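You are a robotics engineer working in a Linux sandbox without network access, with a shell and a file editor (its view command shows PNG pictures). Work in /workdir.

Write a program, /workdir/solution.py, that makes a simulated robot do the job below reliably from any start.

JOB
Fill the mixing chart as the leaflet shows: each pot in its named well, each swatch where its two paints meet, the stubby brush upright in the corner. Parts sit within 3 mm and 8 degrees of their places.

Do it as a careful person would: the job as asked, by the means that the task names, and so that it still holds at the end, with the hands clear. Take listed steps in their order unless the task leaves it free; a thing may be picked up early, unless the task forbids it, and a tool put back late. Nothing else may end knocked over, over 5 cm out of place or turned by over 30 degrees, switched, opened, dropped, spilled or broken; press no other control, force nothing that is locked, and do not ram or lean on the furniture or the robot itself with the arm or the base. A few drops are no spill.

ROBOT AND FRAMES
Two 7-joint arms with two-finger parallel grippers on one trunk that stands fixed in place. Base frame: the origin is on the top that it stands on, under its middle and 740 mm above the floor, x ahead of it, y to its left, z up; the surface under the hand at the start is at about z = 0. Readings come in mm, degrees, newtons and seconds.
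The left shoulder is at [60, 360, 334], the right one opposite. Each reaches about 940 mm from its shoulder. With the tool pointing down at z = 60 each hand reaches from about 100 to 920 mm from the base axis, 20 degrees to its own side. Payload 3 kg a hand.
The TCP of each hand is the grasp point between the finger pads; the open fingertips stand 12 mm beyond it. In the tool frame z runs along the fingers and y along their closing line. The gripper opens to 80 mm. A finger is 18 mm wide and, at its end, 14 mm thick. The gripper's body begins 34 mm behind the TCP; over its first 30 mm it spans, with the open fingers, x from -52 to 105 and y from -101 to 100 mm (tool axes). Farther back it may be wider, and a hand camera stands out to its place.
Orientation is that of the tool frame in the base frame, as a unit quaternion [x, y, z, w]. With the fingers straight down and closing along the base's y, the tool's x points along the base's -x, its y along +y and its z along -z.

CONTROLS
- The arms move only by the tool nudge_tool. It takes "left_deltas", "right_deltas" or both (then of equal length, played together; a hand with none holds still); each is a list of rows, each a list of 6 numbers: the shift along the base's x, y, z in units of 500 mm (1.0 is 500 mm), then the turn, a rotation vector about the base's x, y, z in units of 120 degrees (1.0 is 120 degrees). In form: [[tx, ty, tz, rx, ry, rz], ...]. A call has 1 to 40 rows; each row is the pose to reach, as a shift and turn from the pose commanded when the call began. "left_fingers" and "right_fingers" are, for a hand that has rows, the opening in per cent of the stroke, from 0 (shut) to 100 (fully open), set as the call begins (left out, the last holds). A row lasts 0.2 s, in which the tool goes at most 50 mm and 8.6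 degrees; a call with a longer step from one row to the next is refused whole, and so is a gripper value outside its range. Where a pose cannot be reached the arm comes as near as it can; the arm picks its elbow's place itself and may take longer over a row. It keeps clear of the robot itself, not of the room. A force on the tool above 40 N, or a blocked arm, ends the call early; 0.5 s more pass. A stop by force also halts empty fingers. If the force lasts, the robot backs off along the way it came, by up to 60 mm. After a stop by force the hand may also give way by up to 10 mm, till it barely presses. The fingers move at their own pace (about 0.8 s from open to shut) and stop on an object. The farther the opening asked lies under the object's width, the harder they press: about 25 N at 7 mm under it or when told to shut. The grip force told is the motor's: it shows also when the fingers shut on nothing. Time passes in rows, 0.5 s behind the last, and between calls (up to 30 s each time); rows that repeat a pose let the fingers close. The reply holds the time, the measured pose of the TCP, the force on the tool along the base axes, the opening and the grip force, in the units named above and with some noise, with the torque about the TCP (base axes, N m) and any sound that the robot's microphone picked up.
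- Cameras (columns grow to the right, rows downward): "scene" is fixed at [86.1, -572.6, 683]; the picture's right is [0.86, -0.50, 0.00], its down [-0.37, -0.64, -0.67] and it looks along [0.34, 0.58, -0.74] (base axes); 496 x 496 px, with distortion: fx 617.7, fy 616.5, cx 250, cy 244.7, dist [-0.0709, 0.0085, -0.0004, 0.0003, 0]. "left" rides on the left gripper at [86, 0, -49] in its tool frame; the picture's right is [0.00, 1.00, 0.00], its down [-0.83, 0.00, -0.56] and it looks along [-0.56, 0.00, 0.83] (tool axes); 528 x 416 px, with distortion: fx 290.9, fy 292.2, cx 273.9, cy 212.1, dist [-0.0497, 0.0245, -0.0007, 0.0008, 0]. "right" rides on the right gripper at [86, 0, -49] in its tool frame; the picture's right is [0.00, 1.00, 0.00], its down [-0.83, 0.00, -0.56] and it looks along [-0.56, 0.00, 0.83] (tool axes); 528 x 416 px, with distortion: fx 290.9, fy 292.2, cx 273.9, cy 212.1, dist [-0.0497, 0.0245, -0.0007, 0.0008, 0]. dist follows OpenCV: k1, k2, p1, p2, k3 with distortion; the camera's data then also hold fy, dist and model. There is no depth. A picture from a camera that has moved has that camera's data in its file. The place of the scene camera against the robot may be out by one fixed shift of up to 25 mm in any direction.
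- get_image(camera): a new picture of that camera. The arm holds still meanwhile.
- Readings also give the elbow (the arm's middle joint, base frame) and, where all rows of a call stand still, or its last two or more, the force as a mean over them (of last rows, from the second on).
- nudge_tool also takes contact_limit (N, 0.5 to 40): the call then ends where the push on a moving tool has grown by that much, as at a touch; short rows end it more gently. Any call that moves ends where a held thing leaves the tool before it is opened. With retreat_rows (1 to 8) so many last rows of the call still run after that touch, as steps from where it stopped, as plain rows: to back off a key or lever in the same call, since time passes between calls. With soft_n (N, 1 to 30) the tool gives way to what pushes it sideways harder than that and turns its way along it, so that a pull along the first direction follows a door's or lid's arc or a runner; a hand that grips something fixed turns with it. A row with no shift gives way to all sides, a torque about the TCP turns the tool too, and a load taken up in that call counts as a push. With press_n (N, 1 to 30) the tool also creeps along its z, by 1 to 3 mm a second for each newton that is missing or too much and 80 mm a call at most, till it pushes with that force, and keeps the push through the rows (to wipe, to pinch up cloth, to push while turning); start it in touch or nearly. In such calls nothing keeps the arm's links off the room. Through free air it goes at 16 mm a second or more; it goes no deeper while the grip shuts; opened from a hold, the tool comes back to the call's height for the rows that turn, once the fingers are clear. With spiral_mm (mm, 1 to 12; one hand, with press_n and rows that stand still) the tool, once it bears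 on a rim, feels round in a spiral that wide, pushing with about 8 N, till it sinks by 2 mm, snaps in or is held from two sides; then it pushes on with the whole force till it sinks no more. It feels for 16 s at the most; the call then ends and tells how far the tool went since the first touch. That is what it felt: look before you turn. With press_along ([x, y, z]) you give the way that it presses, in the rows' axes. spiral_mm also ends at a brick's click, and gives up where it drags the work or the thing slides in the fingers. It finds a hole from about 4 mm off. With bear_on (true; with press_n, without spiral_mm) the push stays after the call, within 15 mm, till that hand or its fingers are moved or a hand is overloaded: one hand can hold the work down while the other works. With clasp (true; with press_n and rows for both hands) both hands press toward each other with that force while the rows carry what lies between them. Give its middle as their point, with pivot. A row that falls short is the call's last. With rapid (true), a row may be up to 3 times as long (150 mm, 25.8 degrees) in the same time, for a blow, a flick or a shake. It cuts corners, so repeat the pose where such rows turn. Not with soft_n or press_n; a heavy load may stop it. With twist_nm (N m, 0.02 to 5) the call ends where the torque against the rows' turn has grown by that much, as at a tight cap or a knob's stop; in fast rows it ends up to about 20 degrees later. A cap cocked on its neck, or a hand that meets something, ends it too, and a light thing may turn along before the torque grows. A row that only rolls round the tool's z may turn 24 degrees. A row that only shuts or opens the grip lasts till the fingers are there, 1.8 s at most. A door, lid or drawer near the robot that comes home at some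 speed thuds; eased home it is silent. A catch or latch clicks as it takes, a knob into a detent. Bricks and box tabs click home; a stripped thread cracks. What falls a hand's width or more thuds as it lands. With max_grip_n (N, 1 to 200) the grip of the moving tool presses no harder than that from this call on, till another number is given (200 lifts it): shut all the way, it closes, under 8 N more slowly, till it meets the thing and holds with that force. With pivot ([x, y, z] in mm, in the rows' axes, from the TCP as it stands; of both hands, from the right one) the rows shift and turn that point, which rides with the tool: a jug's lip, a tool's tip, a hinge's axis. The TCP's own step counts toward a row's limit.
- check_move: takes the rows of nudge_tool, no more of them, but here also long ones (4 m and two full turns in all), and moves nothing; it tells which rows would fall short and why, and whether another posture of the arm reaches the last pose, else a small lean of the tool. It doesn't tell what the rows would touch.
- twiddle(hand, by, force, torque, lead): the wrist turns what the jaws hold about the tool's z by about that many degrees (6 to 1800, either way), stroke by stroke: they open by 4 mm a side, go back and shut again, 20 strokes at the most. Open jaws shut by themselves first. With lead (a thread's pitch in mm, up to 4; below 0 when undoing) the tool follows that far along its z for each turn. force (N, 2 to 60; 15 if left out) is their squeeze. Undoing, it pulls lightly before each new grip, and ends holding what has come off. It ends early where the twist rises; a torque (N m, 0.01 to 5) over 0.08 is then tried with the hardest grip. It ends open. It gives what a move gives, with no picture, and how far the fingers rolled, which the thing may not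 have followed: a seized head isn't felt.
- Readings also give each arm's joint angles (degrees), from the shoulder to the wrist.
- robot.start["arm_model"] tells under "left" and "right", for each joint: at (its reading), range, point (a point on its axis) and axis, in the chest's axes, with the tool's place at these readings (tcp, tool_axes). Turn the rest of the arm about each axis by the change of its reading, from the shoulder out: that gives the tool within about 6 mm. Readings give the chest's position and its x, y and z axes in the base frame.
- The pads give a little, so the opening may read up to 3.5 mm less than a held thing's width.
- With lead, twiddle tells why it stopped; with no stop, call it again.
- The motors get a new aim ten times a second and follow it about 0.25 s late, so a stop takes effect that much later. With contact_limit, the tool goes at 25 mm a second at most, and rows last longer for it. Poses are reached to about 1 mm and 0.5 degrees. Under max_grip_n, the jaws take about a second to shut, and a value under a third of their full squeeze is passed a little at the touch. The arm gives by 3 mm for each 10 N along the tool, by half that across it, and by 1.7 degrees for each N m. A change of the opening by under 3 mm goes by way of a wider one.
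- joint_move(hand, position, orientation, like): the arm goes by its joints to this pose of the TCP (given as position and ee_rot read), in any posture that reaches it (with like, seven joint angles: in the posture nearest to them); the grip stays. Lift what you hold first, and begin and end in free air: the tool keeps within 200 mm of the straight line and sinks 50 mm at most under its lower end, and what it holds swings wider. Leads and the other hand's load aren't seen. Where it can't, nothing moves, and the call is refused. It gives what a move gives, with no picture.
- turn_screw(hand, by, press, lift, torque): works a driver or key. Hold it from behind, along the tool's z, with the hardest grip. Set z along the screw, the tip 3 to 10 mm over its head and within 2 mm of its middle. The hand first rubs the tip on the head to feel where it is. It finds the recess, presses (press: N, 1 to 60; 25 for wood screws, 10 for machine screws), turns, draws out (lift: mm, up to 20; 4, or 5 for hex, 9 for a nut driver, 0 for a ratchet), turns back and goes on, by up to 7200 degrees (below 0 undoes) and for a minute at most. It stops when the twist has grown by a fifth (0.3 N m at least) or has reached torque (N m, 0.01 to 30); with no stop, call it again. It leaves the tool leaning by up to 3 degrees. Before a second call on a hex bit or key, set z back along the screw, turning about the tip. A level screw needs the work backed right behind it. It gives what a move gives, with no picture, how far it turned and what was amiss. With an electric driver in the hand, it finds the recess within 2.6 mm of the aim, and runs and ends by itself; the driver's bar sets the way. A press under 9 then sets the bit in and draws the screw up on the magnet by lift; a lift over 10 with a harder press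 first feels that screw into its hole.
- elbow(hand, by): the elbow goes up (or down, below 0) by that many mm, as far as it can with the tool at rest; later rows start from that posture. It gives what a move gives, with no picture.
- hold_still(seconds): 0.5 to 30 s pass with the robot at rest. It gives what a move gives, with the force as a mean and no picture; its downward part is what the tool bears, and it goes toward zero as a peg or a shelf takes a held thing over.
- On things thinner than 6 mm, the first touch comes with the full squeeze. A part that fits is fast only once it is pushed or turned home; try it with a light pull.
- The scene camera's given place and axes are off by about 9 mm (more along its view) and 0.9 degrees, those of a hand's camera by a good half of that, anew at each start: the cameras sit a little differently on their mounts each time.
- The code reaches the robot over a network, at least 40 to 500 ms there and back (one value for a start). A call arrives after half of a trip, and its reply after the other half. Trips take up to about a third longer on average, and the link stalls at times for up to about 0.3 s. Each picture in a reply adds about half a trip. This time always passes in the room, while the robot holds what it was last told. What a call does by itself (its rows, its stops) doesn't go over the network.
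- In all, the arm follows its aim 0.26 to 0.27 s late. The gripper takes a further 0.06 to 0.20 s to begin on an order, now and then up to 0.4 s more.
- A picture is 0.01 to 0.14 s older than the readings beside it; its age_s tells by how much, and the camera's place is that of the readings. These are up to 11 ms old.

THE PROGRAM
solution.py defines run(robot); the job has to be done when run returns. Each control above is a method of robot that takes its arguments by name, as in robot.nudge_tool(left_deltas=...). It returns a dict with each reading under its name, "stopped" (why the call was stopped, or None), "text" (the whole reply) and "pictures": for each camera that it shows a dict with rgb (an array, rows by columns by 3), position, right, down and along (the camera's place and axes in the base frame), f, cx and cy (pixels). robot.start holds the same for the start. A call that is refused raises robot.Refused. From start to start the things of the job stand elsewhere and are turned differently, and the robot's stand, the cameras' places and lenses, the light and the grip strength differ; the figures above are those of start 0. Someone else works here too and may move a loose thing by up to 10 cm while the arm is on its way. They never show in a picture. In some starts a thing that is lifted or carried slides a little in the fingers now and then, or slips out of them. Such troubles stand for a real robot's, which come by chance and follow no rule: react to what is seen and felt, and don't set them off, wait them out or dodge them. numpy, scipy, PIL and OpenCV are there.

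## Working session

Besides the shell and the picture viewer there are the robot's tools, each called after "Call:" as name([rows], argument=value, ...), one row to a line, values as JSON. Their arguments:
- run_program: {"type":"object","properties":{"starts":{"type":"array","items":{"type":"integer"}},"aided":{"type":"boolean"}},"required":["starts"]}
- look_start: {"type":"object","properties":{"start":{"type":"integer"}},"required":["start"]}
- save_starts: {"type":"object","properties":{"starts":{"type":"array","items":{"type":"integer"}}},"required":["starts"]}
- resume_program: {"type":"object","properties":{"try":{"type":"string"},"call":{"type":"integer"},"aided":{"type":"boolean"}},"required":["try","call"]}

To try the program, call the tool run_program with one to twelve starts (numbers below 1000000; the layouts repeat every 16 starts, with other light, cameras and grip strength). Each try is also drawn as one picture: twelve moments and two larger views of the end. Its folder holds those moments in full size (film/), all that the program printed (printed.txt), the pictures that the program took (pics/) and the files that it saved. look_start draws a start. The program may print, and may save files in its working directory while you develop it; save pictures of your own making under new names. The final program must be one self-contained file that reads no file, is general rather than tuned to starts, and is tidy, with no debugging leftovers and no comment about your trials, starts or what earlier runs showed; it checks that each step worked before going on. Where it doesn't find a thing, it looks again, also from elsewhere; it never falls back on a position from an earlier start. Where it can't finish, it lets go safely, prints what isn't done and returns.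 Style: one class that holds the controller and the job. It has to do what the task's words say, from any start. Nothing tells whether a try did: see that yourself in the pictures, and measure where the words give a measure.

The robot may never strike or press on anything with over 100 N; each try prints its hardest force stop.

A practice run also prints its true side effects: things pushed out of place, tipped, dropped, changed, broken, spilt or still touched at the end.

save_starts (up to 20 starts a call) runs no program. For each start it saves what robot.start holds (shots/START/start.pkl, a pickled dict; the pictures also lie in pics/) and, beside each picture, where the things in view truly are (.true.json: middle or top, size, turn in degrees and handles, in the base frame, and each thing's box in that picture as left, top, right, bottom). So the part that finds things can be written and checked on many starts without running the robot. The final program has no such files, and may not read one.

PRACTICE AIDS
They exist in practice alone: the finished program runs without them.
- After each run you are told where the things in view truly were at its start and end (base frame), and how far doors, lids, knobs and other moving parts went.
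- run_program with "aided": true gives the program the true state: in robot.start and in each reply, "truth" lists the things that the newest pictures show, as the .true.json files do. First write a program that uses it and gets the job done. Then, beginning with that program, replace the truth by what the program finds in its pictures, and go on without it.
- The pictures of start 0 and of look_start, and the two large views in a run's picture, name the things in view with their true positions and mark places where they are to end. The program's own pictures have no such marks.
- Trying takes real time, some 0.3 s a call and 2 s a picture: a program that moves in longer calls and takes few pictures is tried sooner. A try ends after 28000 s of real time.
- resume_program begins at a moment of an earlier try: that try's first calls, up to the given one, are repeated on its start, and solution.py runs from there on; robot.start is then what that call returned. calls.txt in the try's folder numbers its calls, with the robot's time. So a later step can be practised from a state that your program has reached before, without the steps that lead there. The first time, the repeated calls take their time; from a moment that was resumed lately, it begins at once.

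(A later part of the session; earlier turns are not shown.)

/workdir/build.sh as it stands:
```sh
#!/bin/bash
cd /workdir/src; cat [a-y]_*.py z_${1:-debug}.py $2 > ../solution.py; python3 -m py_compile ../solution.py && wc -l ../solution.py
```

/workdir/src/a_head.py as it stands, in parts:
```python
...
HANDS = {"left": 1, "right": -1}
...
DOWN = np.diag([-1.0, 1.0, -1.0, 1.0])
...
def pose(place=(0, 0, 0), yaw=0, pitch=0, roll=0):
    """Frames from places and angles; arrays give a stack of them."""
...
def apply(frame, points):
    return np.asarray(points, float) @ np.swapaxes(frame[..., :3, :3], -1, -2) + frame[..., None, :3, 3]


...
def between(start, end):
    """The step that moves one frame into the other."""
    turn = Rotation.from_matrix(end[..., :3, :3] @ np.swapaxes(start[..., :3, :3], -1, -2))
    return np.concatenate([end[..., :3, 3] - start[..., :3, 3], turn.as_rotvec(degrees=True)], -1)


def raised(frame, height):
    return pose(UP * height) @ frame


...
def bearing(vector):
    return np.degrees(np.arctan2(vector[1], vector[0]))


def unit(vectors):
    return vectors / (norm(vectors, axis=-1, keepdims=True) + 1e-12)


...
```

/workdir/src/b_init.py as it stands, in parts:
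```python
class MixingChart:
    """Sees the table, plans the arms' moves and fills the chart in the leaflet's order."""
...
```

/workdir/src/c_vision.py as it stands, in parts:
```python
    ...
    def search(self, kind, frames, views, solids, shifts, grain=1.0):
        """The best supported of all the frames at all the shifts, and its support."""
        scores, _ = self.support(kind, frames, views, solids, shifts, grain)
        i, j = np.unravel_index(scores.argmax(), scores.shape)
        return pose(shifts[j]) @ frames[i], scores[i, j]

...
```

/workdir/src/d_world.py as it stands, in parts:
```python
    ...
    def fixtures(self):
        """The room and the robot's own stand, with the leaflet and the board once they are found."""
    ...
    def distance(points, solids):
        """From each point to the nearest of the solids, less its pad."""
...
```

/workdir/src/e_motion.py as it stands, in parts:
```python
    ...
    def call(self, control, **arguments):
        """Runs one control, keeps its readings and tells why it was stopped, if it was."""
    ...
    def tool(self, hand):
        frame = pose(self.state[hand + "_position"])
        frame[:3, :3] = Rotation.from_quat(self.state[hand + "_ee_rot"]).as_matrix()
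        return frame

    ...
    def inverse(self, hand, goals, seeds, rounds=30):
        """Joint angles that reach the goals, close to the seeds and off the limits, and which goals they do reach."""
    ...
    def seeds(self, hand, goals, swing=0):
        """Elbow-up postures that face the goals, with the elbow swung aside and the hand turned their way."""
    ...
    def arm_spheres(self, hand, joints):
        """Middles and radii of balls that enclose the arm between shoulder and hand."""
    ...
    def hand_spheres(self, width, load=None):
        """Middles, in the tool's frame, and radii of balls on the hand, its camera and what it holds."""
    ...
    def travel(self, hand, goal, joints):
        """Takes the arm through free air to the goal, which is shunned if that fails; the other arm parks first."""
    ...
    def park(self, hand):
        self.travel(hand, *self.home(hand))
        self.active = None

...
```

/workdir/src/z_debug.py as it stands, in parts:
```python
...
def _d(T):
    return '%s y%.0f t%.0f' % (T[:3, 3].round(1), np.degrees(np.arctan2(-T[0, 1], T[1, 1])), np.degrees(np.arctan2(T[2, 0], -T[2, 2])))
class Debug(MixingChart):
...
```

```bash
cd /workdir; sed 's/  */ /g' runs/013_start9/log.txt | sed 's/; the commanded.*//; s/array//g'| cut -c1-200 | awk '($1>=146 && $1<=154) || ($1>=170 && $1<=178) || ($1>=96 && $1<=112)' | grep -v track; ls dev; grep -l check_move -r dev runs/*/solution.py | head
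```

```text
 96 163.8 151 jm right [ 340.1 -370.4 469.4] y-0 t0 err 0.7 dq 0.0 [ -2. -51. -0. 141. -0. 89. -2.] w 80.0 arm [31.] 
 97 165.6 152 jm left [300.7 210.1 239.8] y-30 t27 err 0.5 dq 0.0 [ 31. -22. 0. 154. 2. 75. -1.] w 80.1 arm [43.] 
 98 167.3 153 jm left [110.5 237.5 76. ] y-60 t54 err 0.4 dq 2.0 [ 62. 6. 2. 166. 3. 61. 1.] w 80.1 arm [55.] 
 99 169.0 153 fingers 46.0 45.9 0.1 F [0.8, 0.4, 0.6]
 101 170.1 154 look left 22
 101 170.1 155 TRACK yellow pot loose ok [-0.2 0.67 0. -0. -0. 0. ] sup 0.91 col 0.64 5.25
 102 171.4 155 sl [110.3 238.5 76. ] err [-0.58 0.27 -0.1 -0. -0.16 -0.1 ] F [0.0, -0.8, 0.2] dq 0.0 w 45.9 
 103 174.1 156 sl [110.3 238.5 26. ] err [-1.08 -0.33 0.9 0.09 -0.1 0.01] 5 F [-0.2, 0.7, 0.6] dq 13.0 w 45.9 
 104 175.5 157 fingers 0 28.9 22.3 F [0.0, -0.3, 0.6]
 105 176.6 158 sl [110. 238.4 76. ] err [ 0.49 -0.45 0.4 -0.07 -0.11 0.03] F [0.0, -0.6, -0.4] dq 13.0 w 28.9 
 106 179.2 160 jm left [419.8 231.6 91.2] y-15 t54 err 0.2 dq 1.0 [ 17. 29. 1. 119. 2. 85. 2.] w 28.9 arm [36.] 
 108 180.4 162 look left 23
 108 180.4 163 GAUGE yellow pot False [-0.3 -0.3 0. -0. 0. -0. ] 0.66 [-0.3 -0.1 0.9 0. -0.3 0. ] 0.70 [ 0.6 0.7 -0.3 -0. 1.5 0. ] 0.83
 108 180.4 163 BOARD [-0.43 0.13 0.02] 0.81 dz 0.19
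 109 183.8 165 sl [419.1 231.6 52.5] err [ 0.22 0.33 -0.46 -0. 0.08 0.01] 6 F [0.2, 0.1, -1.1] dq 5.0 w 28.9 
 110 185.3 166 sl [419.1 231.6 38.5] err [ 1.02 0.13 8.94 -0. 0.08 0.01] 3.5 F [-0.2, -0.9, 0.1] dq 1.0 w 28.9 stopped in row 4 (
 110 185.3 166 peck [-0.94 -0.38 6.44] [-0.04 0.92 0.1 ]
 111 186.2 167 sl [418.6 231.7 52.5] err [ 0.2 -0.7 -0.26 -0. 0.08 0.01] 6 F [0.4, 0.1, -0.7] dq 1.0 w 28.9 
 112 187.7 168 sl [418.6 231.7 38.5] err [ 0.8 -0.3 9.34 -0.01 -0.02 -0. ] 3.5 F [1.1, 0.4, 1.3] dq 1.0 w 28.9 stopped in row 4 (
 112 187.7 168 peck [-0.36 0.09 6.84] [-0.96 -0.67 1.3 ]
 146 230.2 203 REFUSED joint_move right ('[191.5 307.2 75.8] y131 t-11', ([[ 65., 41., 13., 102., 0., 30., -57.]]), 'arm', ([30.]), 'hand', ([26.])) it found no way there; nothing moved
 146 230.2 203 TROUBLE the right arm refuses the way
 146 230.2 209 PLAN magenta pot [184. 323. 17.] [0. 0. 1.] ('left', '[183.8 323.4 26. ] y30 t54', 46, 'final', False)
 147 239.0 211 jm right [481.3 -45.7 347.9] y72 t2 err 0.4 dq 4.0 [ 33. -5. 6. 122. -5. 62. -31.] w 80.0 arm [56.] 
 148 241.2 212 jm right [ 340. -370.4 469.9] y-0 t-0 err 0.4 dq 0.0 [ -2. -51. -0. 141. -0. 89. -2.] w 80.0 arm [31.] 
 149 242.9 213 jm left [331.5 306.3 232.8] y10 t33 err 0.3 dq 1.0 [ 20. -22. -23. 156. 14. 75. -2.] w 37.0 arm [43.] 
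 150 242.9 213 REFUSED joint_move left ('[183.8 323.4 76. ] y30 t54', ([[ 44., 7., -48., 170., 28., 61., -2.]]), 'arm', ([55.]), 'hand', ([25.])) it found no way there; nothing moved
 151 242.9 214 REFUSED joint_move left ('[183.8 323.4 76. ] y30 t54', ([[ 44., 7., -48., 170., 28., 61., -2.]]), 'arm', ([55.]), 'hand', ([25.])) it found no way there; nothing moved
 152 242.9 214 REFUSED joint_move left ('[183.8 323.4 76. ] y30 t54', ([[ 45., 7., -49., 170., 28., 61., -2.]]), 'arm', ([55.]), 'hand', ([25.])) it found no way there; nothing moved
 153 245.1 215 jm left [257.6 314.2 154.1] y21 t45 err 0.7 dq 2.0 [ 26. -15. -32. 166. 14. 69. 5.] w 37.0 arm [50.] 
 154 245.1 215 REFUSED joint_move left ('[183.8 323.4 76. ] y30 t54', ([[ 44., 7., -48., 170., 28., 61., -2.]]), 'arm', ([55.]), 'hand', ([25.])) it found no way there; nothing moved
 154 245.1 215 TROUBLE the left arm refuses the way
 154 245.1 223 PLAN magenta pot [184. 323. 17.] [0. 0. 1.] ('right', '[183.8 323.4 26. ] y135 t-15', 46, 'final', False)
 170 277.7 251 REFUSED joint_move right ('[183.8 323.4 76. ] y165 t-15', ([[ 48., 52., 35., 92., -17., 45., -81.]]), 'arm', ([31.]), 'hand', ([20.])) it found no way there; nothing moved
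 170 277.7 251 TROUBLE the right arm refuses the way
 170 277.7 257 PLAN magenta pot [184. 323. 17.] [0. 0. 1.] ('left', '[183.8 323.4 26. ] y-60 t54', 46, 'final', False)
 171 285.8 260 jm right [481.2 -73.2 315.2] y81 t9 err 0.3 dq 0.0 [ 19. -4. 18. 124. -8. 63. -40.] w 80.0 arm [56.] 
 172 288.0 260 jm right [ 339.4 -369.9 470.3] y-0 t-0 err 0.7 dq 0.0 [ -2. -51. -0. 141. -0. 90. -2.] w 80.0 arm [31.] 
 173 289.7 261 jm left [336.5 345.7 232.8] y-24 t33 err 0.1 dq 1.0 [ -6. -22. 23. 155. -14. 76. 1.] w 37.0 arm [43.] 
 174 289.7 261 REFUSED joint_move left ('[183.8 323.4 76. ] y-60 t54', ([[-13., 7., 48., 170., -27., 61., 2.]]), 'arm', ([55.]), 'hand', ([25.])) it found no way there; nothing moved
 175 289.7 261 REFUSED joint_move left ('[183.8 323.4 76. ] y-60 t54', ([[-13., 7., 48., 170., -27., 61., 2.]]), 'arm', ([55.]), 'hand', ([25.])) it found no way there; nothing moved
 176 289.7 262 REFUSED joint_move left ('[183.8 323.4 76. ] y-60 t54', ([[-14., 7., 49., 170., -27., 62., 3.]]), 'arm', ([55.]), 'hand', ([25.])) it found no way there; nothing moved
 177 291.8 263 jm left [259.4 334.2 154. ] y-44 t45 err 0.9 dq 2.0 [ -5. -16. 32. 166. -14. 69. -5.] w 37.0 arm [50.] 
 178 291.8 263 REFUSED joint_move left ('[183.8 323.4 76. ] y-60 t54', ([[-13., 7., 48., 170., -27., 61., 2.]]), 'arm', ([55.]), 'hand', ([25.])) it found no way there; nothing moved
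 178 291.8 263 TROUBLE the left arm refuses the way
 178 291.8 272 PLAN magenta pot [184. 323. 17.] [0. 0. 1.] ('right', '[183.8 323.4 26. ] y-165 t-15', 46, 'final', False)
__pycache__
ba.py
base.py
cal.pkl
cal0.pkl
data.py
ed.py
kin.py
mosaic.py
room.pkl
src_v1
t_scan.py
vt.py
world0.pkl
world1.pkl
world10.pkl
world11.pkl
world12.pkl
world13.pkl
world14.pkl
world15.pkl
world2.pkl
world3.pkl
world4.pkl
world5.pkl
world6.pkl
world7.pkl
world8.pkl
world9.pkl
z.py
runs/003_start0/solution.py
runs/010_start9/solution.py
```

```bash
cd /workdir; cat dev/data.py; python3 - <<'E'
import pickle,numpy as np
for i in range(16):
    w=pickle.load(open(f'/workdir/dev/world{i}.pkl','rb'))
    if i==0: print(type(w), w.keys() if hasattr(w,'keys') else dir(w))
    fr=w['frames'] if isinstance(w,dict) else w.frames
    o=[]
    for n,T in fr.items():
        d=min(np.hypot(T[0,3]-60,T[1,3]-s*360) for s in(1,-1))
        if d<200: o.append((n,T[:2,3].round().tolist(),round(d)))
    print(i,o)
E
```

```text
import pickle,glob,numpy as np
def survey(s):
    d=[x for x in sorted(glob.glob(f'/workdir/runs/*_start{s}')) if 7<=int(x.split('/')[-1][:3])<=22][0]
    log=pickle.load(open(d+'/log.pkl','rb')); T={}
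    for t in log[0][1]['truth']: T[t['name']]=t
    for h,st,im in log[1:]:
        for t in im['truth']: T[t['name']]=t
    return log[0][1],log[1:],T
<class 'tuple'> ['__add__', '__class__', '__class_getitem__', '__contains__', '__delattr__', '__dir__', '__doc__', '__eq__', '__format__', '__ge__', '__getattribute__', '__getitem__', '__getnewargs__', '__getstate__', '__gt__', '__hash__', '__init__', '__init_subclass__', '__iter__', '__le__', '__len__', '__lt__', '__mul__', '__ne__', '__new__', '__reduce__', '__reduce_ex__', '__repr__', '__rmul__', '__setattr__', '__sizeof__', '__str__', '__subclasshook__', 'count', 'index']Traceback (most recent call last):
  File "<stdin>", line 5, in <module>
AttributeError: 'tuple' object has no attribute 'frames'
```

```bash
cd /workdir; cat dev/t_scan.py; cat /tmp/p1.py; grep -n -B12 -A12 check_move runs/010_start9/solution.py | tail -50; head -c 2500 runs/010_start9/printed.txt
```

```text
exec(open('/workdir/dev/vt.py').read())
from data import survey
cal=pickle.load(open('/workdir/dev/cal.pkl','rb')); room=pickle.load(open('/workdir/dev/room.pkl','rb'))
cv2.setNumThreads(1)
for s in map(int,sys.argv[1:]):
    st,log,T=survey(s); J=MixingChart(Record(start=st)); J.board,J.fix=cal[s]; V=[mk(J,*e) for e in log]
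    J.leaflet,J.walls,J.table_edge=room[s]; VV=[V[i] for i in (0,1,2,3,4,5,6,10,11,12,13)]
    t=time.time(); tiles=J.table_points(36); tiles=tiles[~J.over_board(tiles,-10)]
    J.scan(VV,sorted(tiles,key=lambda t:-J.clutter(t,VV)),.1); F=J.frames
    print(s,'%.1f s'%(time.time()-t),'missing',[n for n in PARTS if n not in F],flush=True)
    for n,f in F.items():
        tr=T.get(n.replace(' pot',' sample pot')); e=norm(f[:3,3]-tr['centre']) if tr else -1
        ey=(yaw_of(f)-tr['yaw']+90)%180-90 if tr and 'swatch' in n else 0
        if e>3.5 or abs(ey)>4 or f[2,2]<.9995: print('    ',n,f[:3,3],f[:3,2],'err %.1f %.0f'%(e,ey))
exec(open('/workdir/dev/vt.py').read())
from data import survey
cv2.setNumThreads(1)
def desc(T):
    tilt=np.degrees(np.arctan2(T[2,0],-T[2,2])); return 'yaw %4.0f tilt %3.0f'%(np.degrees(np.arctan2(-T[0,1],T[1,1])),tilt)
for s in map(int,sys.argv[1:]):
    st,log,T=survey(s); J=MixingChart(Record(start=st))
    J.board,J.fix,(J.leaflet,J.walls,J.table_edge),J.frames=pickle.load(open(f'/workdir/dev/world{s}.pkl','rb'))
    def put(h,q):
        F=J.forward(h,q[None])[0][0]; J.state[h+'_joint angles']=q; J.state[h+'_position']=F[:3,3]; J.state[h+'_ee_rot']=Rotation.from_matrix(F[:3,:3]).as_quat(); J.state[h+'_width']=30
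    for h in HANDS: put(h,J.home(h)[1])
    t0=time.time(); vias=0
    for n in PARTS:
        for k in range(3):
            t=time.time(); p=J.plan(n,[])
            if not p: print(s,n,J.frames[n][:3,3],'NO PLAN'); del J.frames[n]; break
            h=p.hand
            if J.active not in (None,h): put(J.active,J.home(J.active)[1])
            J.active=h
            try:
                r1=J.route(h,raised(p.tool,HOVER),p.joints,set()); put(h,p.joints); J.load=p.load
                g=J.destination(h,p.load,p.joints); direct=J.over_board(g.frame[:3,3])
                r2=J.route(h,raised(g.frame@inv(p.load.grip),HOVER),g.joints,set())
            except RuntimeError as e: print(s,n,e); r1=r2=[]
            put(h,g.joints); J.load=None; vias+=len(r1)+len(r2)-2
            if p.cost>88: print(s,n.ljust(17),J.frames[n][:3,3].round(),h,desc(p.tool),'w',p.opening,p.joints.round(),'cost %.0f'%p.cost,'slot' if direct else g.frame[:3,3].round(),desc(g.frame@inv(p.load.grip)),len(r1),len(r2),'%.1fs'%(time.time()-t))
            J.frames[n]=g.frame
            if direct: break
    print(s,'total %.0f s'%(time.time()-t0),'vias',vias)
20-    jm('left',[400,200,330],tool(90,0),'right')
21-    jm('left',[400,200,330],tool(-90,0),'right')
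22-    jm('left',[400,200,330],tool(-40,0),'right')
23-    jm('right',[380,-380,420],tool(0,0))
24-    jm('left',[380,450,420],tool(0,0))
25-    out=[]
26-    for c in ((76,496),(128,462),(175,434),(190,385),(150,290)):
27-        rad=np.degrees(np.arctan2(c[1]-360,c[0]-60))
28-        for dy in (-90,-45,0,45,90,180):
29-            s=''
30-            for tilt in (0,20,35,50):
31-                R=tool(rad+dy,tilt); w=Rotation.from_matrix(R@DOWN.T).as_rotvec(degrees=True)/120
32:                r=robot.check_move(left_deltas=[list((np.array([*c,28])-[380,450,420])/500)+list(w)])
33-                out.append((c,dy,tilt,r['text']))
34-                t=r['text']; s+=' n' if 'no clear posture' in t or 'no posture' in t else ' P' if 'short' in t and 'would fall' in t else ' Y'
35-            print(c,dy,s)
36-    pickle.dump((log,out),open('log.pkl','wb'))
(76, 496) -90  n n n n
(76, 496) -45  n n P Y
(76, 496) 0  n n n Y
(76, 496) 45  n n n n
(76, 496) 90  n n n n
(76, 496) 180  n n n n
(128, 462) -90  n n n n
(128, 462) -45  n n n n
(128, 462) 0  n n n Y
(128, 462) 45  n n n n
(128, 462) 90  n n n n
(128, 462) 180  n n n n
(175, 434) -90  n n n n
(175, 434) -45  n n n n
(175, 434) 0  n n n Y
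(175, 434) 45  n n n Y
(175, 434) 90  n n n n
(175, 434) 180  n n n n
(190, 385) -90  n n n n
(190, 385) -45  n n n n
(190, 385) 0  n n n Y
(190, 385) 45  n n n n
(190, 385) 90  n n n n
(190, 385) 180  n n n n
(150, 290) -90  n n n n
(150, 290) -45  n n n n
(150, 290) 0  n n n n
(150, 290) 45  n n n n
(150, 290) 90  n n n n
(150, 290) 180  n n n n
```

```bash
cd /workdir; python3 - <<'E'
import pickle,numpy as np,collections
for i in range(16):
    fr=pickle.load(open(f'/workdir/dev/world{i}.pkl','rb'))[3]
    o=[]
    for n,T in fr.items():
        d=min(np.hypot(T[0,3]-60,T[1,3]-s*360) for s in(1,-1))
        if d<175: o.append((n,T[:2,3].round().astype(int).tolist(),round(d)))
    print(i,o)
log,out=pickle.load(open('runs/010_start9/log.pkl','rb'))
import re
c=collections.Counter(re.sub(r'[-\d.]+','#',t[-1]) for t in out)
for k,v in c.most_common(6): print(v,k[:500])
E
```

```text
0 []
1 [('green pot', [117, 515], 165), ('maroon swatch', [193, -262], 166)]
2 [('pale pink swatch', [144, -227], 157)]
3 [('brush', [157, 273], 130), ('mint swatch', [209, -335], 151), ('green pot', [201, 430], 157), ('maroon swatch', [176, -279], 142)]
4 []
5 [('magenta pot', [185, 271], 154), ('green pot', [213, 409], 160), ('maroon swatch', [138, -208], 171)]
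6 [('maroon swatch', [96, -203], 161)]
7 [('pale pink swatch', [160, 237], 158), ('brush', [190, 392], 134)]
8 [('cream swatch', [124, -240], 136)]
9 [('magenta pot', [184, 323], 129), ('yellow pot', [111, 238], 132), ('red pot', [77, 496], 137)]
10 [('black pot', [128, 463], 124), ('brush', [188, 420], 141)]
11 [('black pot', [175, 433], 136)]
12 [('brush', [221, 341], 162)]
13 [('brown swatch', [132, -512], 168)]
14 [('maroon swatch', [97, -227], 138), ('green pot', [211, 400], 156)]
15 [('crimson swatch', [145, -223], 161)]
49 left hand would fall short: row # (row #: the arm would meet the robot's body; short by # mm and # degrees; no clear posture reaches the last pose from here)
23 left hand would fall short: row # (row #: the arm would meet the robot's body; short by # mm and # degrees; no clear posture reaches the last pose from here; it does with the tool turned by [#, #, #] degrees about the base axes)
22 left hand would fall short: row # (row #: joint #, # at its end (# is at the shoulder); short by # mm and # degrees; no clear posture reaches the last pose from here)
12 left hand would fall short: row # (row #: joint #, # at its end (# is at the shoulder); short by # mm and # degrees; no clear posture reaches the last pose from here; it does with the tool turned by [#, #, #] degrees about the base axes)
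7 left hand would fall short: row # (row #: joint # at its end (# is at the shoulder); short by # mm and # degrees; no clear posture reaches the last pose from here)
6 every row is in reach
```

```bash
cd /workdir; cat > /tmp/x1.py <<'E'
def run(robot):
    J = Debug(robot)
    lifts = {hand: np.outer(np.linspace(0.1, 1, 10), [0, 0, (420 - J.tool(hand)[2, 3]) / 500, 0, 0, 0]) for hand in HANDS}
    J.call("nudge_tool", **{hand + "_deltas": rows.tolist() for hand, rows in lifts.items()})
    out = []
    spots = [(184,323),(157,273),(128,463),(188,420),(175,433),(111,238),(185,271),(230,380)]
    for hand in ('right', 'left'):
        J.park('left' if hand == 'right' else 'right')
        g = pose((340, 150 if hand == 'right' else 360, 250)) @ DOWN
        J.travel(hand, g, J.inverse(hand, g[None], J.seeds(hand, g[None]))[0][0])
        here = J.tool(hand)
        for c in spots:
            rad = bearing(np.subtract(c, (60, 360)))
            if hand == 'right': opts = product((-180, -135, -90, -45, -20, 0, 20, 45, 90, 135, 160, -160), (-20, 0, 20, 40))
            else: opts = product((-45, -30, -15, 0, 15, 30, 45), (34, 40, 48, 54, 62))
            for dy, tilt in opts:
                G = pose((*c, 26), rad + dy) @ DOWN @ pose(pitch=tilt)
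                mid = raised(G, 130); mid[:2, 3] += 90 * unit(np.subtract(c, (60, 360.)))
                rows = [between(here, T) / np.repeat([500, 120], 3) for T in (mid, raised(G, 50), G)]
                r = robot.check_move(**{hand + '_deltas': np.array(rows).tolist()})
                out.append((hand, c, dy, tilt, G, r['text'], dict(J.state, pictures=None)))
    pickle.dump(out, open('cm.pkl', 'wb')); print(_d(G), out[5][5])
E
./build.sh debug /tmp/x1.py
```

```text
1350 ../solution.py
```

Call:
run_program(starts=[9], aided=true)

```text
start 9: the program ran to its end; ended at 101 s after 672 calls; force stops 0; side effects: none; picture: runs/014_start9/film.png
truly, at the start (base frame, mm): yellow sample pot middle [111.0, 239.0, 17.0], turned 110.0 degrees; magenta sample pot middle [184.0, 324.0, 17.0], turned -120.0 degrees; green sample pot middle [516.0, 225.0, 17.0], turned -17.0 degrees; black sample pot middle [317.0, 561.0, 17.0], turned -66.0 degrees; white sample pot middle [439.0, 414.0, 17.0], turned -174.0 degrees; blue sample pot middle [289.0, 425.0, 17.0], turned 116.0 degrees; cream swatch middle [204.0, -196.0, 10.0], turned 123.0 degrees; pale pink swatch middle [363.0, -48.0, 10.0], turned -132.0 degrees; mint swatch middle [503.0, -76.0, 10.0], turned -63.0 degrees; grey swatch middle [235.0, -301.0, 10.0], turned 78.0 degrees; leaf green swatch middle [300.0, -241.0, 10.0], turned -29.0 degrees; violet swatch middle [448.0, -331.0, 10.0], turned -176.0 degrees; teal swatch middle [393.0, -233.0, 10.0], turned -81.0 degrees; navy swatch middle [527.0, -186.0, 10.0], turned -109.0 degrees; orange swatch middle [462.0, -216.0, 10.0], turned -160.0 degrees; crimson swatch middle [310.0, -114.0, 10.0], turned 105.0 degrees
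truly, at the end (base frame, mm): yellow sample pot middle [111.0, 239.0, 17.0], turned 110.0 degrees; magenta sample pot middle [184.0, 324.0, 17.0], turned -120.0 degrees; green sample pot middle [516.0, 225.0, 17.0], turned -17.0 degrees; white sample pot middle [439.0, 414.0, 17.0], turned -174.0 degrees; blue sample pot middle [289.0, 425.0, 17.0], turned 116.0 degrees; cream swatch middle [204.0, -196.0, 10.0], turned 123.0 degrees; pale pink swatch middle [363.0, -48.0, 10.0], turned -132.0 degrees; mint swatch middle [503.0, -76.0, 10.0], turned -63.0 degrees; grey swatch middle [235.0, -301.0, 10.0], turned 78.0 degrees; leaf green swatch middle [300.0, -241.0, 10.0], turned -29.0 degrees; violet swatch middle [448.0, -331.0, 10.0], turned -176.0 degrees; teal swatch middle [393.0, -233.0, 10.0], turned -81.0 degrees; navy swatch middle [527.0, -186.0, 10.0], turned -109.0 degrees; orange swatch middle [462.0, -216.0, 10.0], turned -160.0 degrees; crimson swatch middle [310.0, -114.0, 10.0], turned 105.0 degrees; brown swatch middle [435.0, -24.0, 10.0], turned -7.0 degrees
[230. 380.  26.] y52 t62 right hand would fall short: row 1, 2, 3 (row 1: the arm would meet the robot's body; short by 85.0 mm and 69.0 degrees; no clear posture reaches the last pose from here)
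```

```bash
cd /workdir; cat > /tmp/a1.py <<'E'
exec(open('/workdir/dev/vt.py').read())
import re,collections
out=pickle.load(open('runs/014_start9/cm.pkl','rb'))
tab=collections.OrderedDict()
for hand,c,dy,tilt,G,t,st in out:
    m=re.search(r'fall short: row ([\d, ]+)',t)
    rows=[int(x) for x in m.group(1).replace(',',' ').split()] if m else []
    ch='Y' if not rows else ('h' if rows==[2] else 'g' if rows==[3] else 'm' if rows==[1] else 'H' if 3 not in rows else '.' if 'no clear posture' in t else 'p')
    tab.setdefault((hand,c),collections.OrderedDict()).setdefault(dy,[]).append(ch)
for k,v in tab.items(): print(k,'  '.join('%d:%s'%(d,''.join(v[d])) for d in sorted(v)))
print([t for h,c,dy,ti,G,t,s in out if h=='right' and c==(184,323) and ti==0][:6])
E
python3 /tmp/a1.py
```

```text
('right', (184, 323)) -180:....  -160:....  -135:....  -90:....  -45:....  -20:...g  0:...g  20:...g  45:....  90:....  135:....  160:....
('right', (157, 273)) -180:....  -160:....  -135:....  -90:....  -45:....  -20:...g  0:...g  20:...g  45:....  90:....  135:....  160:....
('right', (128, 463)) -180:....  -160:....  -135:....  -90:....  -45:....  -20:....  0:....  20:....  45:....  90:....  135:....  160:....
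('right', (188, 420)) -180:....  -160:....  -135:....  -90:....  -45:...p  -20:....  0:....  20:....  45:....  90:....  135:....  160:....
('right', (175, 433)) -180:....  -160:....  -135:....  -90:....  -45:....  -20:....  0:....  20:....  45:....  90:....  135:....  160:....
('right', (111, 238)) -180:....  -160:....  -135:....  -90:....  -45:....  -20:...g  0:...g  20:...g  45:....  90:....  135:....  160:....
('right', (185, 271)) -180:Y...  -160:Y...  -135:p...  -90:....  -45:...Y  -20:...Y  0:..gY  20:..gY  45:..gY  90:....  135:Y...  160:Y...
('right', (230, 380)) -180:pp..  -160:.p..  -135:....  -90:....  -45:..YY  -20:..gm  0:....  20:....  45:....  90:....  135:Yp..  160:Yp..
('left', (184, 323)) -45:.....  -30:...pp  -15:gggYY  0:gggYY  15:.ggYY  30:...pp  45:.....
('left', (157, 273)) -45:.....  -30:...pp  -15:gggYY  0:gggYY  15:gggYY  30:...pp  45:.....
('left', (128, 463)) -45:.....  -30:..ppp  -15:gggYY  0:ggYYY  15:gggYY  30:.ggYY  45:.....
('left', (188, 420)) -45:ppppp  -30:gYYYY  -15:ggYYY  0:gYYYY  15:ggYYY  30:gYYYY  45:gYggY
('left', (175, 433)) -45:ppppp  -30:ggYYY  -15:ggYYY  0:ggYYY  15:ggYYY  30:ggYYY  45:.pppp
('left', (111, 238)) -45:.....  -30:gg.pp  -15:gggYY  0:ggYYY  15:gggYY  30:...pp  45:.....
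('left', (185, 271)) -45:YYYYY  -30:gYYYY  -15:gYYYY  0:gYYYY  15:gYYYY  30:gYYYY  45:YYYYY
('left', (230, 380)) -45:YYYYY  -30:YYYYY  -15:YYYYY  0:YYYYY  15:YYYYY  30:YYYYY  45:YYYYY
["right hand would fall short: row 2, 3 (row 2: the arm would meet the robot's body; short by 40.0 mm and 0.0 degrees; no clear posture reaches the last pose from here; it does with the tool turned by [9.0, 29.0, 0.0] degrees about the base axes)", "right hand would fall short: row 1, 2, 3 (row 1: the arm would meet the robot's body; short by 85.0 mm and 69.0 degrees; no clear posture reaches the last pose from here)", "right hand would fall short: row 1, 2, 3 (row 1: the arm would meet the robot's body; short by 51.0 mm and 29.0 degrees; no clear posture reaches the last pose from here)", 'right hand would fall short: row 1, 2, 3 (row 1: the arm would meet the other arm; short by 16.0 mm and 5.0 degrees; no clear posture reaches the last pose from here)', 'right hand would fall short: row 2, 3 (row 2: the arm would meet the other arm; short by 99.0 mm and 0.0 degrees; no clear posture reaches the last pose from here)', 'right hand would fall short: row 2, 3 (row 2: the arm would meet the other arm; short by 70.0 mm and 0.0 degrees; no clear posture reaches the last pose from here)']
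```

```bash
cd /workdir; cat >> /tmp/a1.py <<'E'
print()
st0=pickle.load(open('/workdir/shots/9/start.pkl','rb'))
J=MixingChart(Record(start=st0)); J.leaflet=pose((2000,0,0))
fx=J.fixtures()[6:12]; lf=[b for b in fx if b.frame[1,3]>0]
for b in lf: b.pad=0
res=[]
for hand,c,dy,tilt,G,t,st in out:
    m=re.search(r'fall short: row ([\d, ]+)',t)
    rows=[int(x) for x in m.group(1).replace(',',' ').split()] if m else []
    why=re.search(r'\(row \d: ([^;]*); short by ([\d.]+) mm and ([\d.]+)',t)
    if rows and rows[0]==1: continue
    for row,T in ((2,raised(G,50)),(3,G)):
        if rows and row>rows[0]: break
        bad=bool(rows) and rows[0]==row
        if bad and 'joint' in why.group(1): continue
        sp=J.hand_spheres(80); P=apply(T,sp[0])
        g=[(J.distance(P,[b])-sp[1]).min().round() for b in lf]
        q,ok=J.inverse(hand,T[None],J.seeds(hand,T[None])); m_,r_=J.arm_spheres(hand,q)
        a=(J.distance(m_[0],lf)-r_)[2:].min().round()
        res.append((min(g),bad,hand,c,dy,tilt,row,g,a,why.groups() if bad else '',q[0].round()))
res.sort(key=lambda r:r[0])
ok=[r for r in res if not r[1]]; bad=[r for r in res if r[1]]
for r in ok[:12]: print('ok ',r[2:7],np.array(r[7]),r[8],r[10])
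for h in HANDS:
  for r in [r for r in bad if r[2]==h][::-1][:16]: print('bad',r[2:7],np.array(r[7]),r[8],r[9][0][-12:],r[9][1:],r[10])
E
python3 /tmp/a1.py | tail -n +19
```

```text
ok  ('left', (128, 463), 0, 34, 2) [48. 26. -4.] 73.0 [-57. -18.  -0. 170.  -0.  49.  -0.]
ok  ('left', (128, 463), 30, 54, 3) [-3. 21. 36.] 65.0 [-74.  18.   3. 166.  15.  50.  -0.]
ok  ('left', (128, 463), 30, 62, 3) [-3. 21. 51.] 67.0 [-76.  24.   3. 161.  13.  57.   0.]
ok  ('left', (128, 463), -15, 34, 2) [47. 26. -2.] 72.0 [-51. -19.  -0. 170.  -7.  49.  -3.]
ok  ('left', (128, 463), 15, 34, 2) [41. 26. -2.] 72.0 [-62. -19.   0. 170.   7.  49.   3.]
ok  ('right', (185, 271), 0, 20, 2) [69. 15.  0.] 60.0 [ 65.  36.  12. 110.  24.  29.  89.]
ok  ('left', (184, 323), 0, 34, 2) [56. 28.  2.] 75.0 [ 17. -15.  -0. 170.  -0.  48.  -0.]
ok  ('left', (157, 273), 0, 34, 2) [52. 28.  3.] 76.0 [ 42. -15.  -0. 170.  -0.  48.  -0.]
ok  ('left', (184, 323), -15, 34, 2) [49. 29.  4.] 75.0 [ 22. -16.  -0. 170.  -7.  48.  -3.]
ok  ('left', (157, 273), -15, 34, 2) [47. 29.  5.] 75.0 [ 47. -16.  -0. 170.  -7.  48.  -3.]
ok  ('left', (157, 273), 15, 34, 2) [53. 29.  5.] 75.0 [ 36. -16.   0. 170.   7.  48.   3.]
ok  ('left', (111, 238), 0, 34, 2) [52. 29.  5.] 76.0 [ 67. -14.   0. 170.  -0.  48.  -0.]
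bad ('left', (111, 238), 30, 62, 2) [41. 30. 59.] 90.0 robot's body ('7.0', '0.0') [ 50.  12.   1. 163.  13.  67.   2.]
bad ('left', (111, 238), 30, 54, 2) [41. 30. 45.] 83.0 robot's body ('9.0', '0.0') [ 52.   5.   1. 168.  14.  60.   2.]
bad ('left', (111, 238), 30, 48, 2) [41. 30. 34.] 83.0 robot's body ('8.0', '0.0') [ 53.   0.   0. 170.  15.  55.   3.]
bad ('left', (111, 238), -30, 62, 2) [38. 29. 59.] 89.0 robot's body ('4.0', '0.0') [ 85.  12.  -1. 163. -13.  67.  -2.]
bad ('left', (111, 238), -30, 54, 2) [38. 29. 45.] 82.0 robot's body ('4.0', '0.0') [ 83.   5.  -1. 168. -14.  60.  -2.]
bad ('left', (111, 238), -30, 48, 2) [38. 29. 34.] 83.0 robot's body ('4.0', '0.0') [ 81.   0.  -0. 170. -15.  55.  -3.]
bad ('left', (157, 273), 30, 62, 2) [45. 29. 57.] 88.0 robot's body ('9.0', '0.0') [ 24.  12.   1. 163.  13.  67.   2.]
bad ('left', (157, 273), 30, 54, 2) [45. 29. 43.] 81.0 robot's body ('9.0', '0.0') [ 26.   5.   1. 168.  14.  60.   2.]
bad ('left', (157, 273), 30, 48, 2) [46. 29. 32.] 83.0 robot's body ('9.0', '0.0') [ 28.   0.   0. 170.  15.  55.   3.]
bad ('left', (184, 323), 30, 62, 2) [47. 29. 57.] 88.0 robot's body ('6.0', '0.0') [ -1.  12.   1. 163.  13.  67.   2.]
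bad ('left', (184, 323), 30, 48, 2) [48. 29. 32.] 82.0 robot's body ('6.0', '0.0') [  3.   0.   0. 170.  15.  55.   3.]
bad ('left', (188, 420), -45, 62, 2) [46. 28. 63.] 91.0 robot's body ('6.0', '0.0') [  0.  12.  -2. 163. -21.  66.  -2.]
bad ('left', (188, 420), -45, 54, 2) [47. 28. 54.] 84.0 robot's body ('7.0', '0.0') [ -3.   5.  -1. 168. -22.  60.  -3.]
bad ('left', (188, 420), -45, 48, 2) [47. 28. 45.] 83.0 robot's body ('7.0', '0.0') [ -5.   0.  -1. 170. -23.  55.  -4.]
bad ('left', (188, 420), -45, 40, 2) [48. 28. 35.] 78.0 robot's body ('6.0', '0.0') [ -8.  -8.  -0. 170. -24.  49.  -7.]
bad ('left', (188, 420), -45, 34, 2) [49. 28. 29.] 73.0 robot's body ('43.0', '0.0') [-10. -17.  -1. 170. -23.  47. -10.]
bad ('right', (185, 271), -180, 0, 2) [70. 31. 37.] 36.0 robot's body ('9.0', '0.0') [ 79.  37.   0. 106.  -0.  38. -66.]
bad ('right', (111, 238), -180, -20, 2) [51. 30. 37.] 47.0 robot's body ('6.0', '0.0') [ 69.  31.  17. 127.  16.   6. -46.]
bad ('right', (185, 271), -160, 0, 2) [67. 29. 35.] 36.0 robot's body ('7.0', '0.0') [ 79.  37.   0. 106.  -0.  38. -86.]
bad ('right', (185, 271), 160, 0, 2) [57. 29. 35.] 36.0 he other arm ('9.0', '0.0') [ 79.  37.   0. 106.  -0.  38. -46.]
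bad ('right', (185, 271), -45, 20, 2) [45. 29. 29.] 60.0 he other arm ('64.0', '0.0') [  57.   37.   20.  118.  -14.    9. -195.]
bad ('right', (157, 273), -180, -20, 2) [51. 28. 35.] 46.0 robot's body ('11.0', '0.0') [ 67.  36.  14. 113.  24.  24. -82.]
bad ('right', (184, 323), -180, -20, 2) [56. 28. 34.] 17.0 robot's body ('11.0', '0.0') [  69.   45.    9.   92.   20.   44. -103.]
bad ('right', (111, 238), -160, -20, 2) [45. 27. 33.] 46.0 robot's body ('13.0', '0.0') [ 68.  31.  17. 123.  26.  16. -75.]
bad ('right', (111, 238), 160, -20, 2) [43. 27. 33.] 46.0 robot's body ('11.0', '0.0') [ 79.  30.   6. 128.   4.   2. -13.]
bad ('right', (157, 273), -160, -20, 2) [50. 25. 32.] 44.0 he other arm ('18.0', '0.0') [  68.   37.   11.  108.   24.   35. -101.]
bad ('right', (157, 273), 160, -20, 2) [43. 25. 32.] 44.0 robot's body ('14.0', '0.0') [ 67.  35.  14. 117.  19.  14. -58.]
bad ('right', (184, 323), 160, -20, 2) [46. 25. 31.] 24.0 robot's body ('17.0', '0.0') [ 68.  43.  11.  98.  20.  33. -85.]
bad ('right', (185, 271), 45, 20, 3) [32. 22. 31.] 35.0 robot's body ('47.0', '0.0') [68. 47.  8. 96. 17. 48. 52.]
bad ('right', (230, 380), -20, 20, 3) [72. 18. 27.] 28.0 robot's body ('47.0', '0.0') [68. 65.  8. 63. 15. 55. 76.]
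bad ('right', (111, 238), 45, 40, 2) [36. 18. 26.] 61.0 robot's body ('24.0', '0.0') [ 61.  34.  18. 116.  54.  38.  53.]
bad ('right', (111, 238), -45, 40, 2) [34. 18. 26.] 60.0 robot's body ('86.0', '0.0') [ 118.   40.  -29.  134.    5.  -25. -153.]
```

```bash
cd /workdir; cat >> /tmp/a1.py <<'E'
print('FIT')
S=[]
for hand,c,dy,tilt,G,t,st in out:
    m=re.search(r'fall short: row ([\d, ]+)',t)
    rows=[int(x) for x in m.group(1).replace(',',' ').split()] if m else []
    why=re.search(r'\(row \d: ([^;]*); short by ([\d.]+) mm and ([\d.]+)',t)
    if rows and rows[0]==1: continue
    mid = raised(G, 130); mid[:2, 3] += 90 * unit(np.subtract(c, (60, 360.)))
    prev=mid
    for row,T in ((2,raised(G,50)),(3,G)):
        if rows and row>rows[0]: break
        bad=bool(rows) and rows[0]==row
        if not bad: S.append((0,T,(hand,c,dy,tilt,row)))
        elif 'joint' not in why.group(1) and float(why.group(3))==0:
            s=float(why.group(2)); d=unit(prev[:3,3]-T[:3,3]); S.append((1,pose(d*s)@T,(hand,c,dy,tilt,row,why.group(1)[-8:],s)))
        prev=T
for b,T,i in S:
    if b and (i[4]==3 and i[2] in(0,15) or i[4]==2 and i[3] in (0,54,-20) and i[6]<20):
        e=apply(T,[(0,0,0),(0,80,-60),(0,-80,-60),(0,0,-150)]); print(i,T[2,3].round(),np.c_[norm(e[:,:2]-(60,360),axis=1),e[:,2]].round().astype(int).tolist())
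E
python3 /tmp/a1.py | sed -n '/FIT/,$p' | cut -c1-170
```

```text
FIT
('right', (184, 323), -180, -20, 2, "t's body", 11.0) 83.0 [[138, 83], [177, 140], [177, 140], [189, 224]]
('right', (184, 323), 0, 40, 3, "t's body", 29.0) 55.0 [[129, 55], [186, 101], [186, 101], [226, 170]]
('right', (184, 323), 160, -20, 2, "t's body", 17.0) 87.0 [[142, 87], [157, 144], [201, 144], [191, 228]]
('right', (157, 273), -180, -20, 2, "t's body", 11.0) 83.0 [[139, 83], [178, 140], [178, 140], [190, 224]]
('right', (157, 273), 0, 40, 3, "t's body", 29.0) 55.0 [[130, 55], [187, 101], [187, 101], [227, 170]]
('right', (157, 273), 160, -20, 2, "t's body", 14.0) 85.0 [[141, 85], [156, 142], [199, 142], [190, 226]]
('right', (157, 273), -160, -20, 2, 'ther arm', 18.0) 88.0 [[144, 88], [202, 144], [159, 144], [193, 229]]
('right', (111, 238), -180, -20, 2, "t's body", 6.0) 80.0 [[137, 80], [176, 136], [176, 136], [188, 221]]
('right', (111, 238), 0, 40, 3, "t's body", 29.0) 55.0 [[132, 55], [189, 101], [189, 101], [229, 170]]
('right', (111, 238), 135, -20, 2, "t's body", 19.0) 89.0 [[146, 89], [126, 145], [222, 145], [186, 230]]
('right', (111, 238), 160, -20, 2, "t's body", 11.0) 83.0 [[140, 83], [156, 140], [199, 140], [189, 224]]
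('right', (111, 238), -160, -20, 2, "t's body", 13.0) 85.0 [[142, 85], [201, 141], [157, 141], [191, 226]]
('right', (185, 271), -180, 0, 2, "t's body", 9.0) 82.0 [[160, 82], [179, 142], [179, 142], [160, 232]]
('right', (185, 271), 0, 20, 3, "t's body", 48.0) 74.0 [[153, 74], [191, 130], [191, 130], [205, 215]]
('right', (185, 271), 45, 0, 2, "t's body", 19.0) 89.0 [[168, 89], [125, 149], [231, 149], [168, 239]]
('right', (185, 271), 160, 0, 2, 'ther arm', 9.0) 82.0 [[160, 82], [153, 142], [202, 142], [160, 232]]
('right', (185, 271), -160, 0, 2, "t's body", 7.0) 81.0 [[159, 81], [201, 141], [151, 141], [159, 231]]
('left', (184, 323), -30, 54, 2, "t's body", 11.0) 83.0 [[138, 83], [224, 119], [168, 119], [250, 171]]
('left', (184, 323), 0, 34, 3, "t's body", 33.0) 59.0 [[129, 59], [182, 109], [182, 109], [213, 183]]
('left', (184, 323), 0, 40, 3, "t's body", 30.0) 56.0 [[129, 56], [186, 102], [186, 102], [226, 171]]
('left', (184, 323), 0, 48, 3, "t's body", 23.0) 49.0 [[129, 49], [192, 89], [192, 89], [241, 149]]
('left', (184, 323), 15, 40, 3, "t's body", 30.0) 56.0 [[129, 56], [170, 102], [199, 102], [224, 171]]
('left', (184, 323), 15, 48, 3, "t's body", 23.0) 49.0 [[129, 49], [176, 89], [204, 89], [239, 149]]
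('left', (184, 323), 30, 54, 2, "t's body", 6.0) 80.0 [[134, 80], [165, 115], [221, 115], [247, 168]]
('left', (157, 273), -30, 54, 2, "t's body", 10.0) 83.0 [[138, 83], [224, 118], [168, 118], [250, 171]]
('left', (157, 273), 0, 34, 3, "t's body", 33.0) 59.0 [[130, 59], [182, 109], [182, 109], [214, 183]]
('left', (157, 273), 0, 40, 3, "t's body", 30.0) 56.0 [[130, 56], [187, 102], [187, 102], [227, 171]]
('left', (157, 273), 0, 48, 3, "t's body", 23.0) 49.0 [[130, 49], [192, 89], [192, 89], [242, 149]]
('left', (157, 273), 15, 34, 3, "t's body", 34.0) 60.0 [[130, 60], [166, 110], [196, 110], [212, 184]]
('left', (157, 273), 15, 40, 3, "t's body", 30.0) 56.0 [[130, 56], [171, 102], [200, 102], [225, 171]]
('left', (157, 273), 15, 48, 3, "t's body", 23.0) 49.0 [[130, 49], [177, 89], [205, 89], [240, 149]]
('left', (157, 273), 30, 54, 2, "t's body", 9.0) 82.0 [[137, 82], [168, 117], [224, 117], [250, 170]]
('left', (128, 463), -30, 54, 2, "t's body", 9.0) 82.0 [[130, 82], [217, 117], [162, 117], [243, 170]]
('left', (128, 463), 0, 34, 3, "t's body", 33.0) 59.0 [[123, 59], [176, 109], [176, 109], [207, 183]]
('left', (128, 463), 0, 40, 3, "t's body", 30.0) 56.0 [[123, 56], [181, 102], [181, 102], [220, 171]]
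('left', (128, 463), 15, 34, 3, "t's body", 32.0) 58.0 [[123, 58], [160, 108], [189, 108], [206, 182]]
('left', (128, 463), 15, 40, 3, "t's body", 28.0) 54.0 [[123, 54], [165, 100], [193, 100], [218, 169]]
('left', (128, 463), 15, 48, 3, "t's body", 8.0) 34.0 [[123, 34], [171, 74], [198, 74], [233, 134]]
('left', (128, 463), 45, 54, 2, "t's body", 18.0) 88.0 [[137, 88], [146, 123], [229, 123], [239, 176]]
('left', (188, 420), -45, 54, 2, "t's body", 7.0) 81.0 [[147, 81], [239, 116], [154, 116], [248, 169]]
('left', (188, 420), 0, 34, 3, "t's body", 33.0) 59.0 [[141, 59], [192, 109], [192, 109], [225, 183]]
('left', (188, 420), 15, 34, 3, "t's body", 33.0) 59.0 [[141, 59], [176, 109], [206, 109], [223, 183]]
('left', (188, 420), 15, 40, 3, "t's body", 30.0) 56.0 [[141, 56], [180, 102], [210, 102], [236, 171]]
('left', (175, 433), -45, 54, 2, "t's body", 12.0) 84.0 [[145, 84], [237, 119], [153, 119], [246, 172]]
('left', (175, 433), 0, 34, 3, "t's body", 34.0) 60.0 [[136, 60], [188, 110], [188, 110], [220, 184]]
('left', (175, 433), 0, 40, 3, "t's body", 28.0) 54.0 [[136, 54], [192, 100], [192, 100], [233, 169]]
('left', (175, 433), 15, 34, 3, "t's body", 33.0) 59.0 [[136, 59], [171, 109], [201, 109], [218, 183]]
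('left', (175, 433), 15, 40, 3, "t's body", 28.0) 54.0 [[136, 54], [176, 100], [206, 100], [231, 169]]
('left', (175, 433), 45, 54, 2, "t's body", 6.0) 80.0 [[141, 80], [149, 115], [233, 115], [242, 168]]
('left', (111, 238), -30, 54, 2, "t's body", 4.0) 79.0 [[135, 79], [222, 114], [166, 114], [248, 167]]
('left', (111, 238), 0, 34, 3, "t's body", 33.0) 59.0 [[132, 59], [184, 109], [184, 109], [216, 183]]
('left', (111, 238), 0, 40, 3, "t's body", 29.0) 55.0 [[132, 55], [189, 101], [189, 101], [229, 170]]
('left', (111, 238), 15, 34, 3, "t's body", 33.0) 59.0 [[132, 59], [168, 109], [198, 109], [214, 183]]
('left', (111, 238), 15, 40, 3, "t's body", 30.0) 56.0 [[132, 56], [172, 102], [202, 102], [227, 171]]
('left', (111, 238), 15, 48, 3, "t's body", 23.0) 49.0 [[132, 49], [178, 89], [207, 89], [242, 149]]
('left', (111, 238), 30, 54, 2, "t's body", 9.0) 82.0 [[139, 82], [169, 117], [226, 117], [251, 170]]
('left', (185, 271), 0, 34, 3, "t's body", 33.0) 59.0 [[153, 59], [203, 109], [203, 109], [237, 183]]
('left', (185, 271), 15, 34, 3, "t's body", 33.0) 59.0 [[153, 59], [186, 109], [218, 109], [235, 183]]
```

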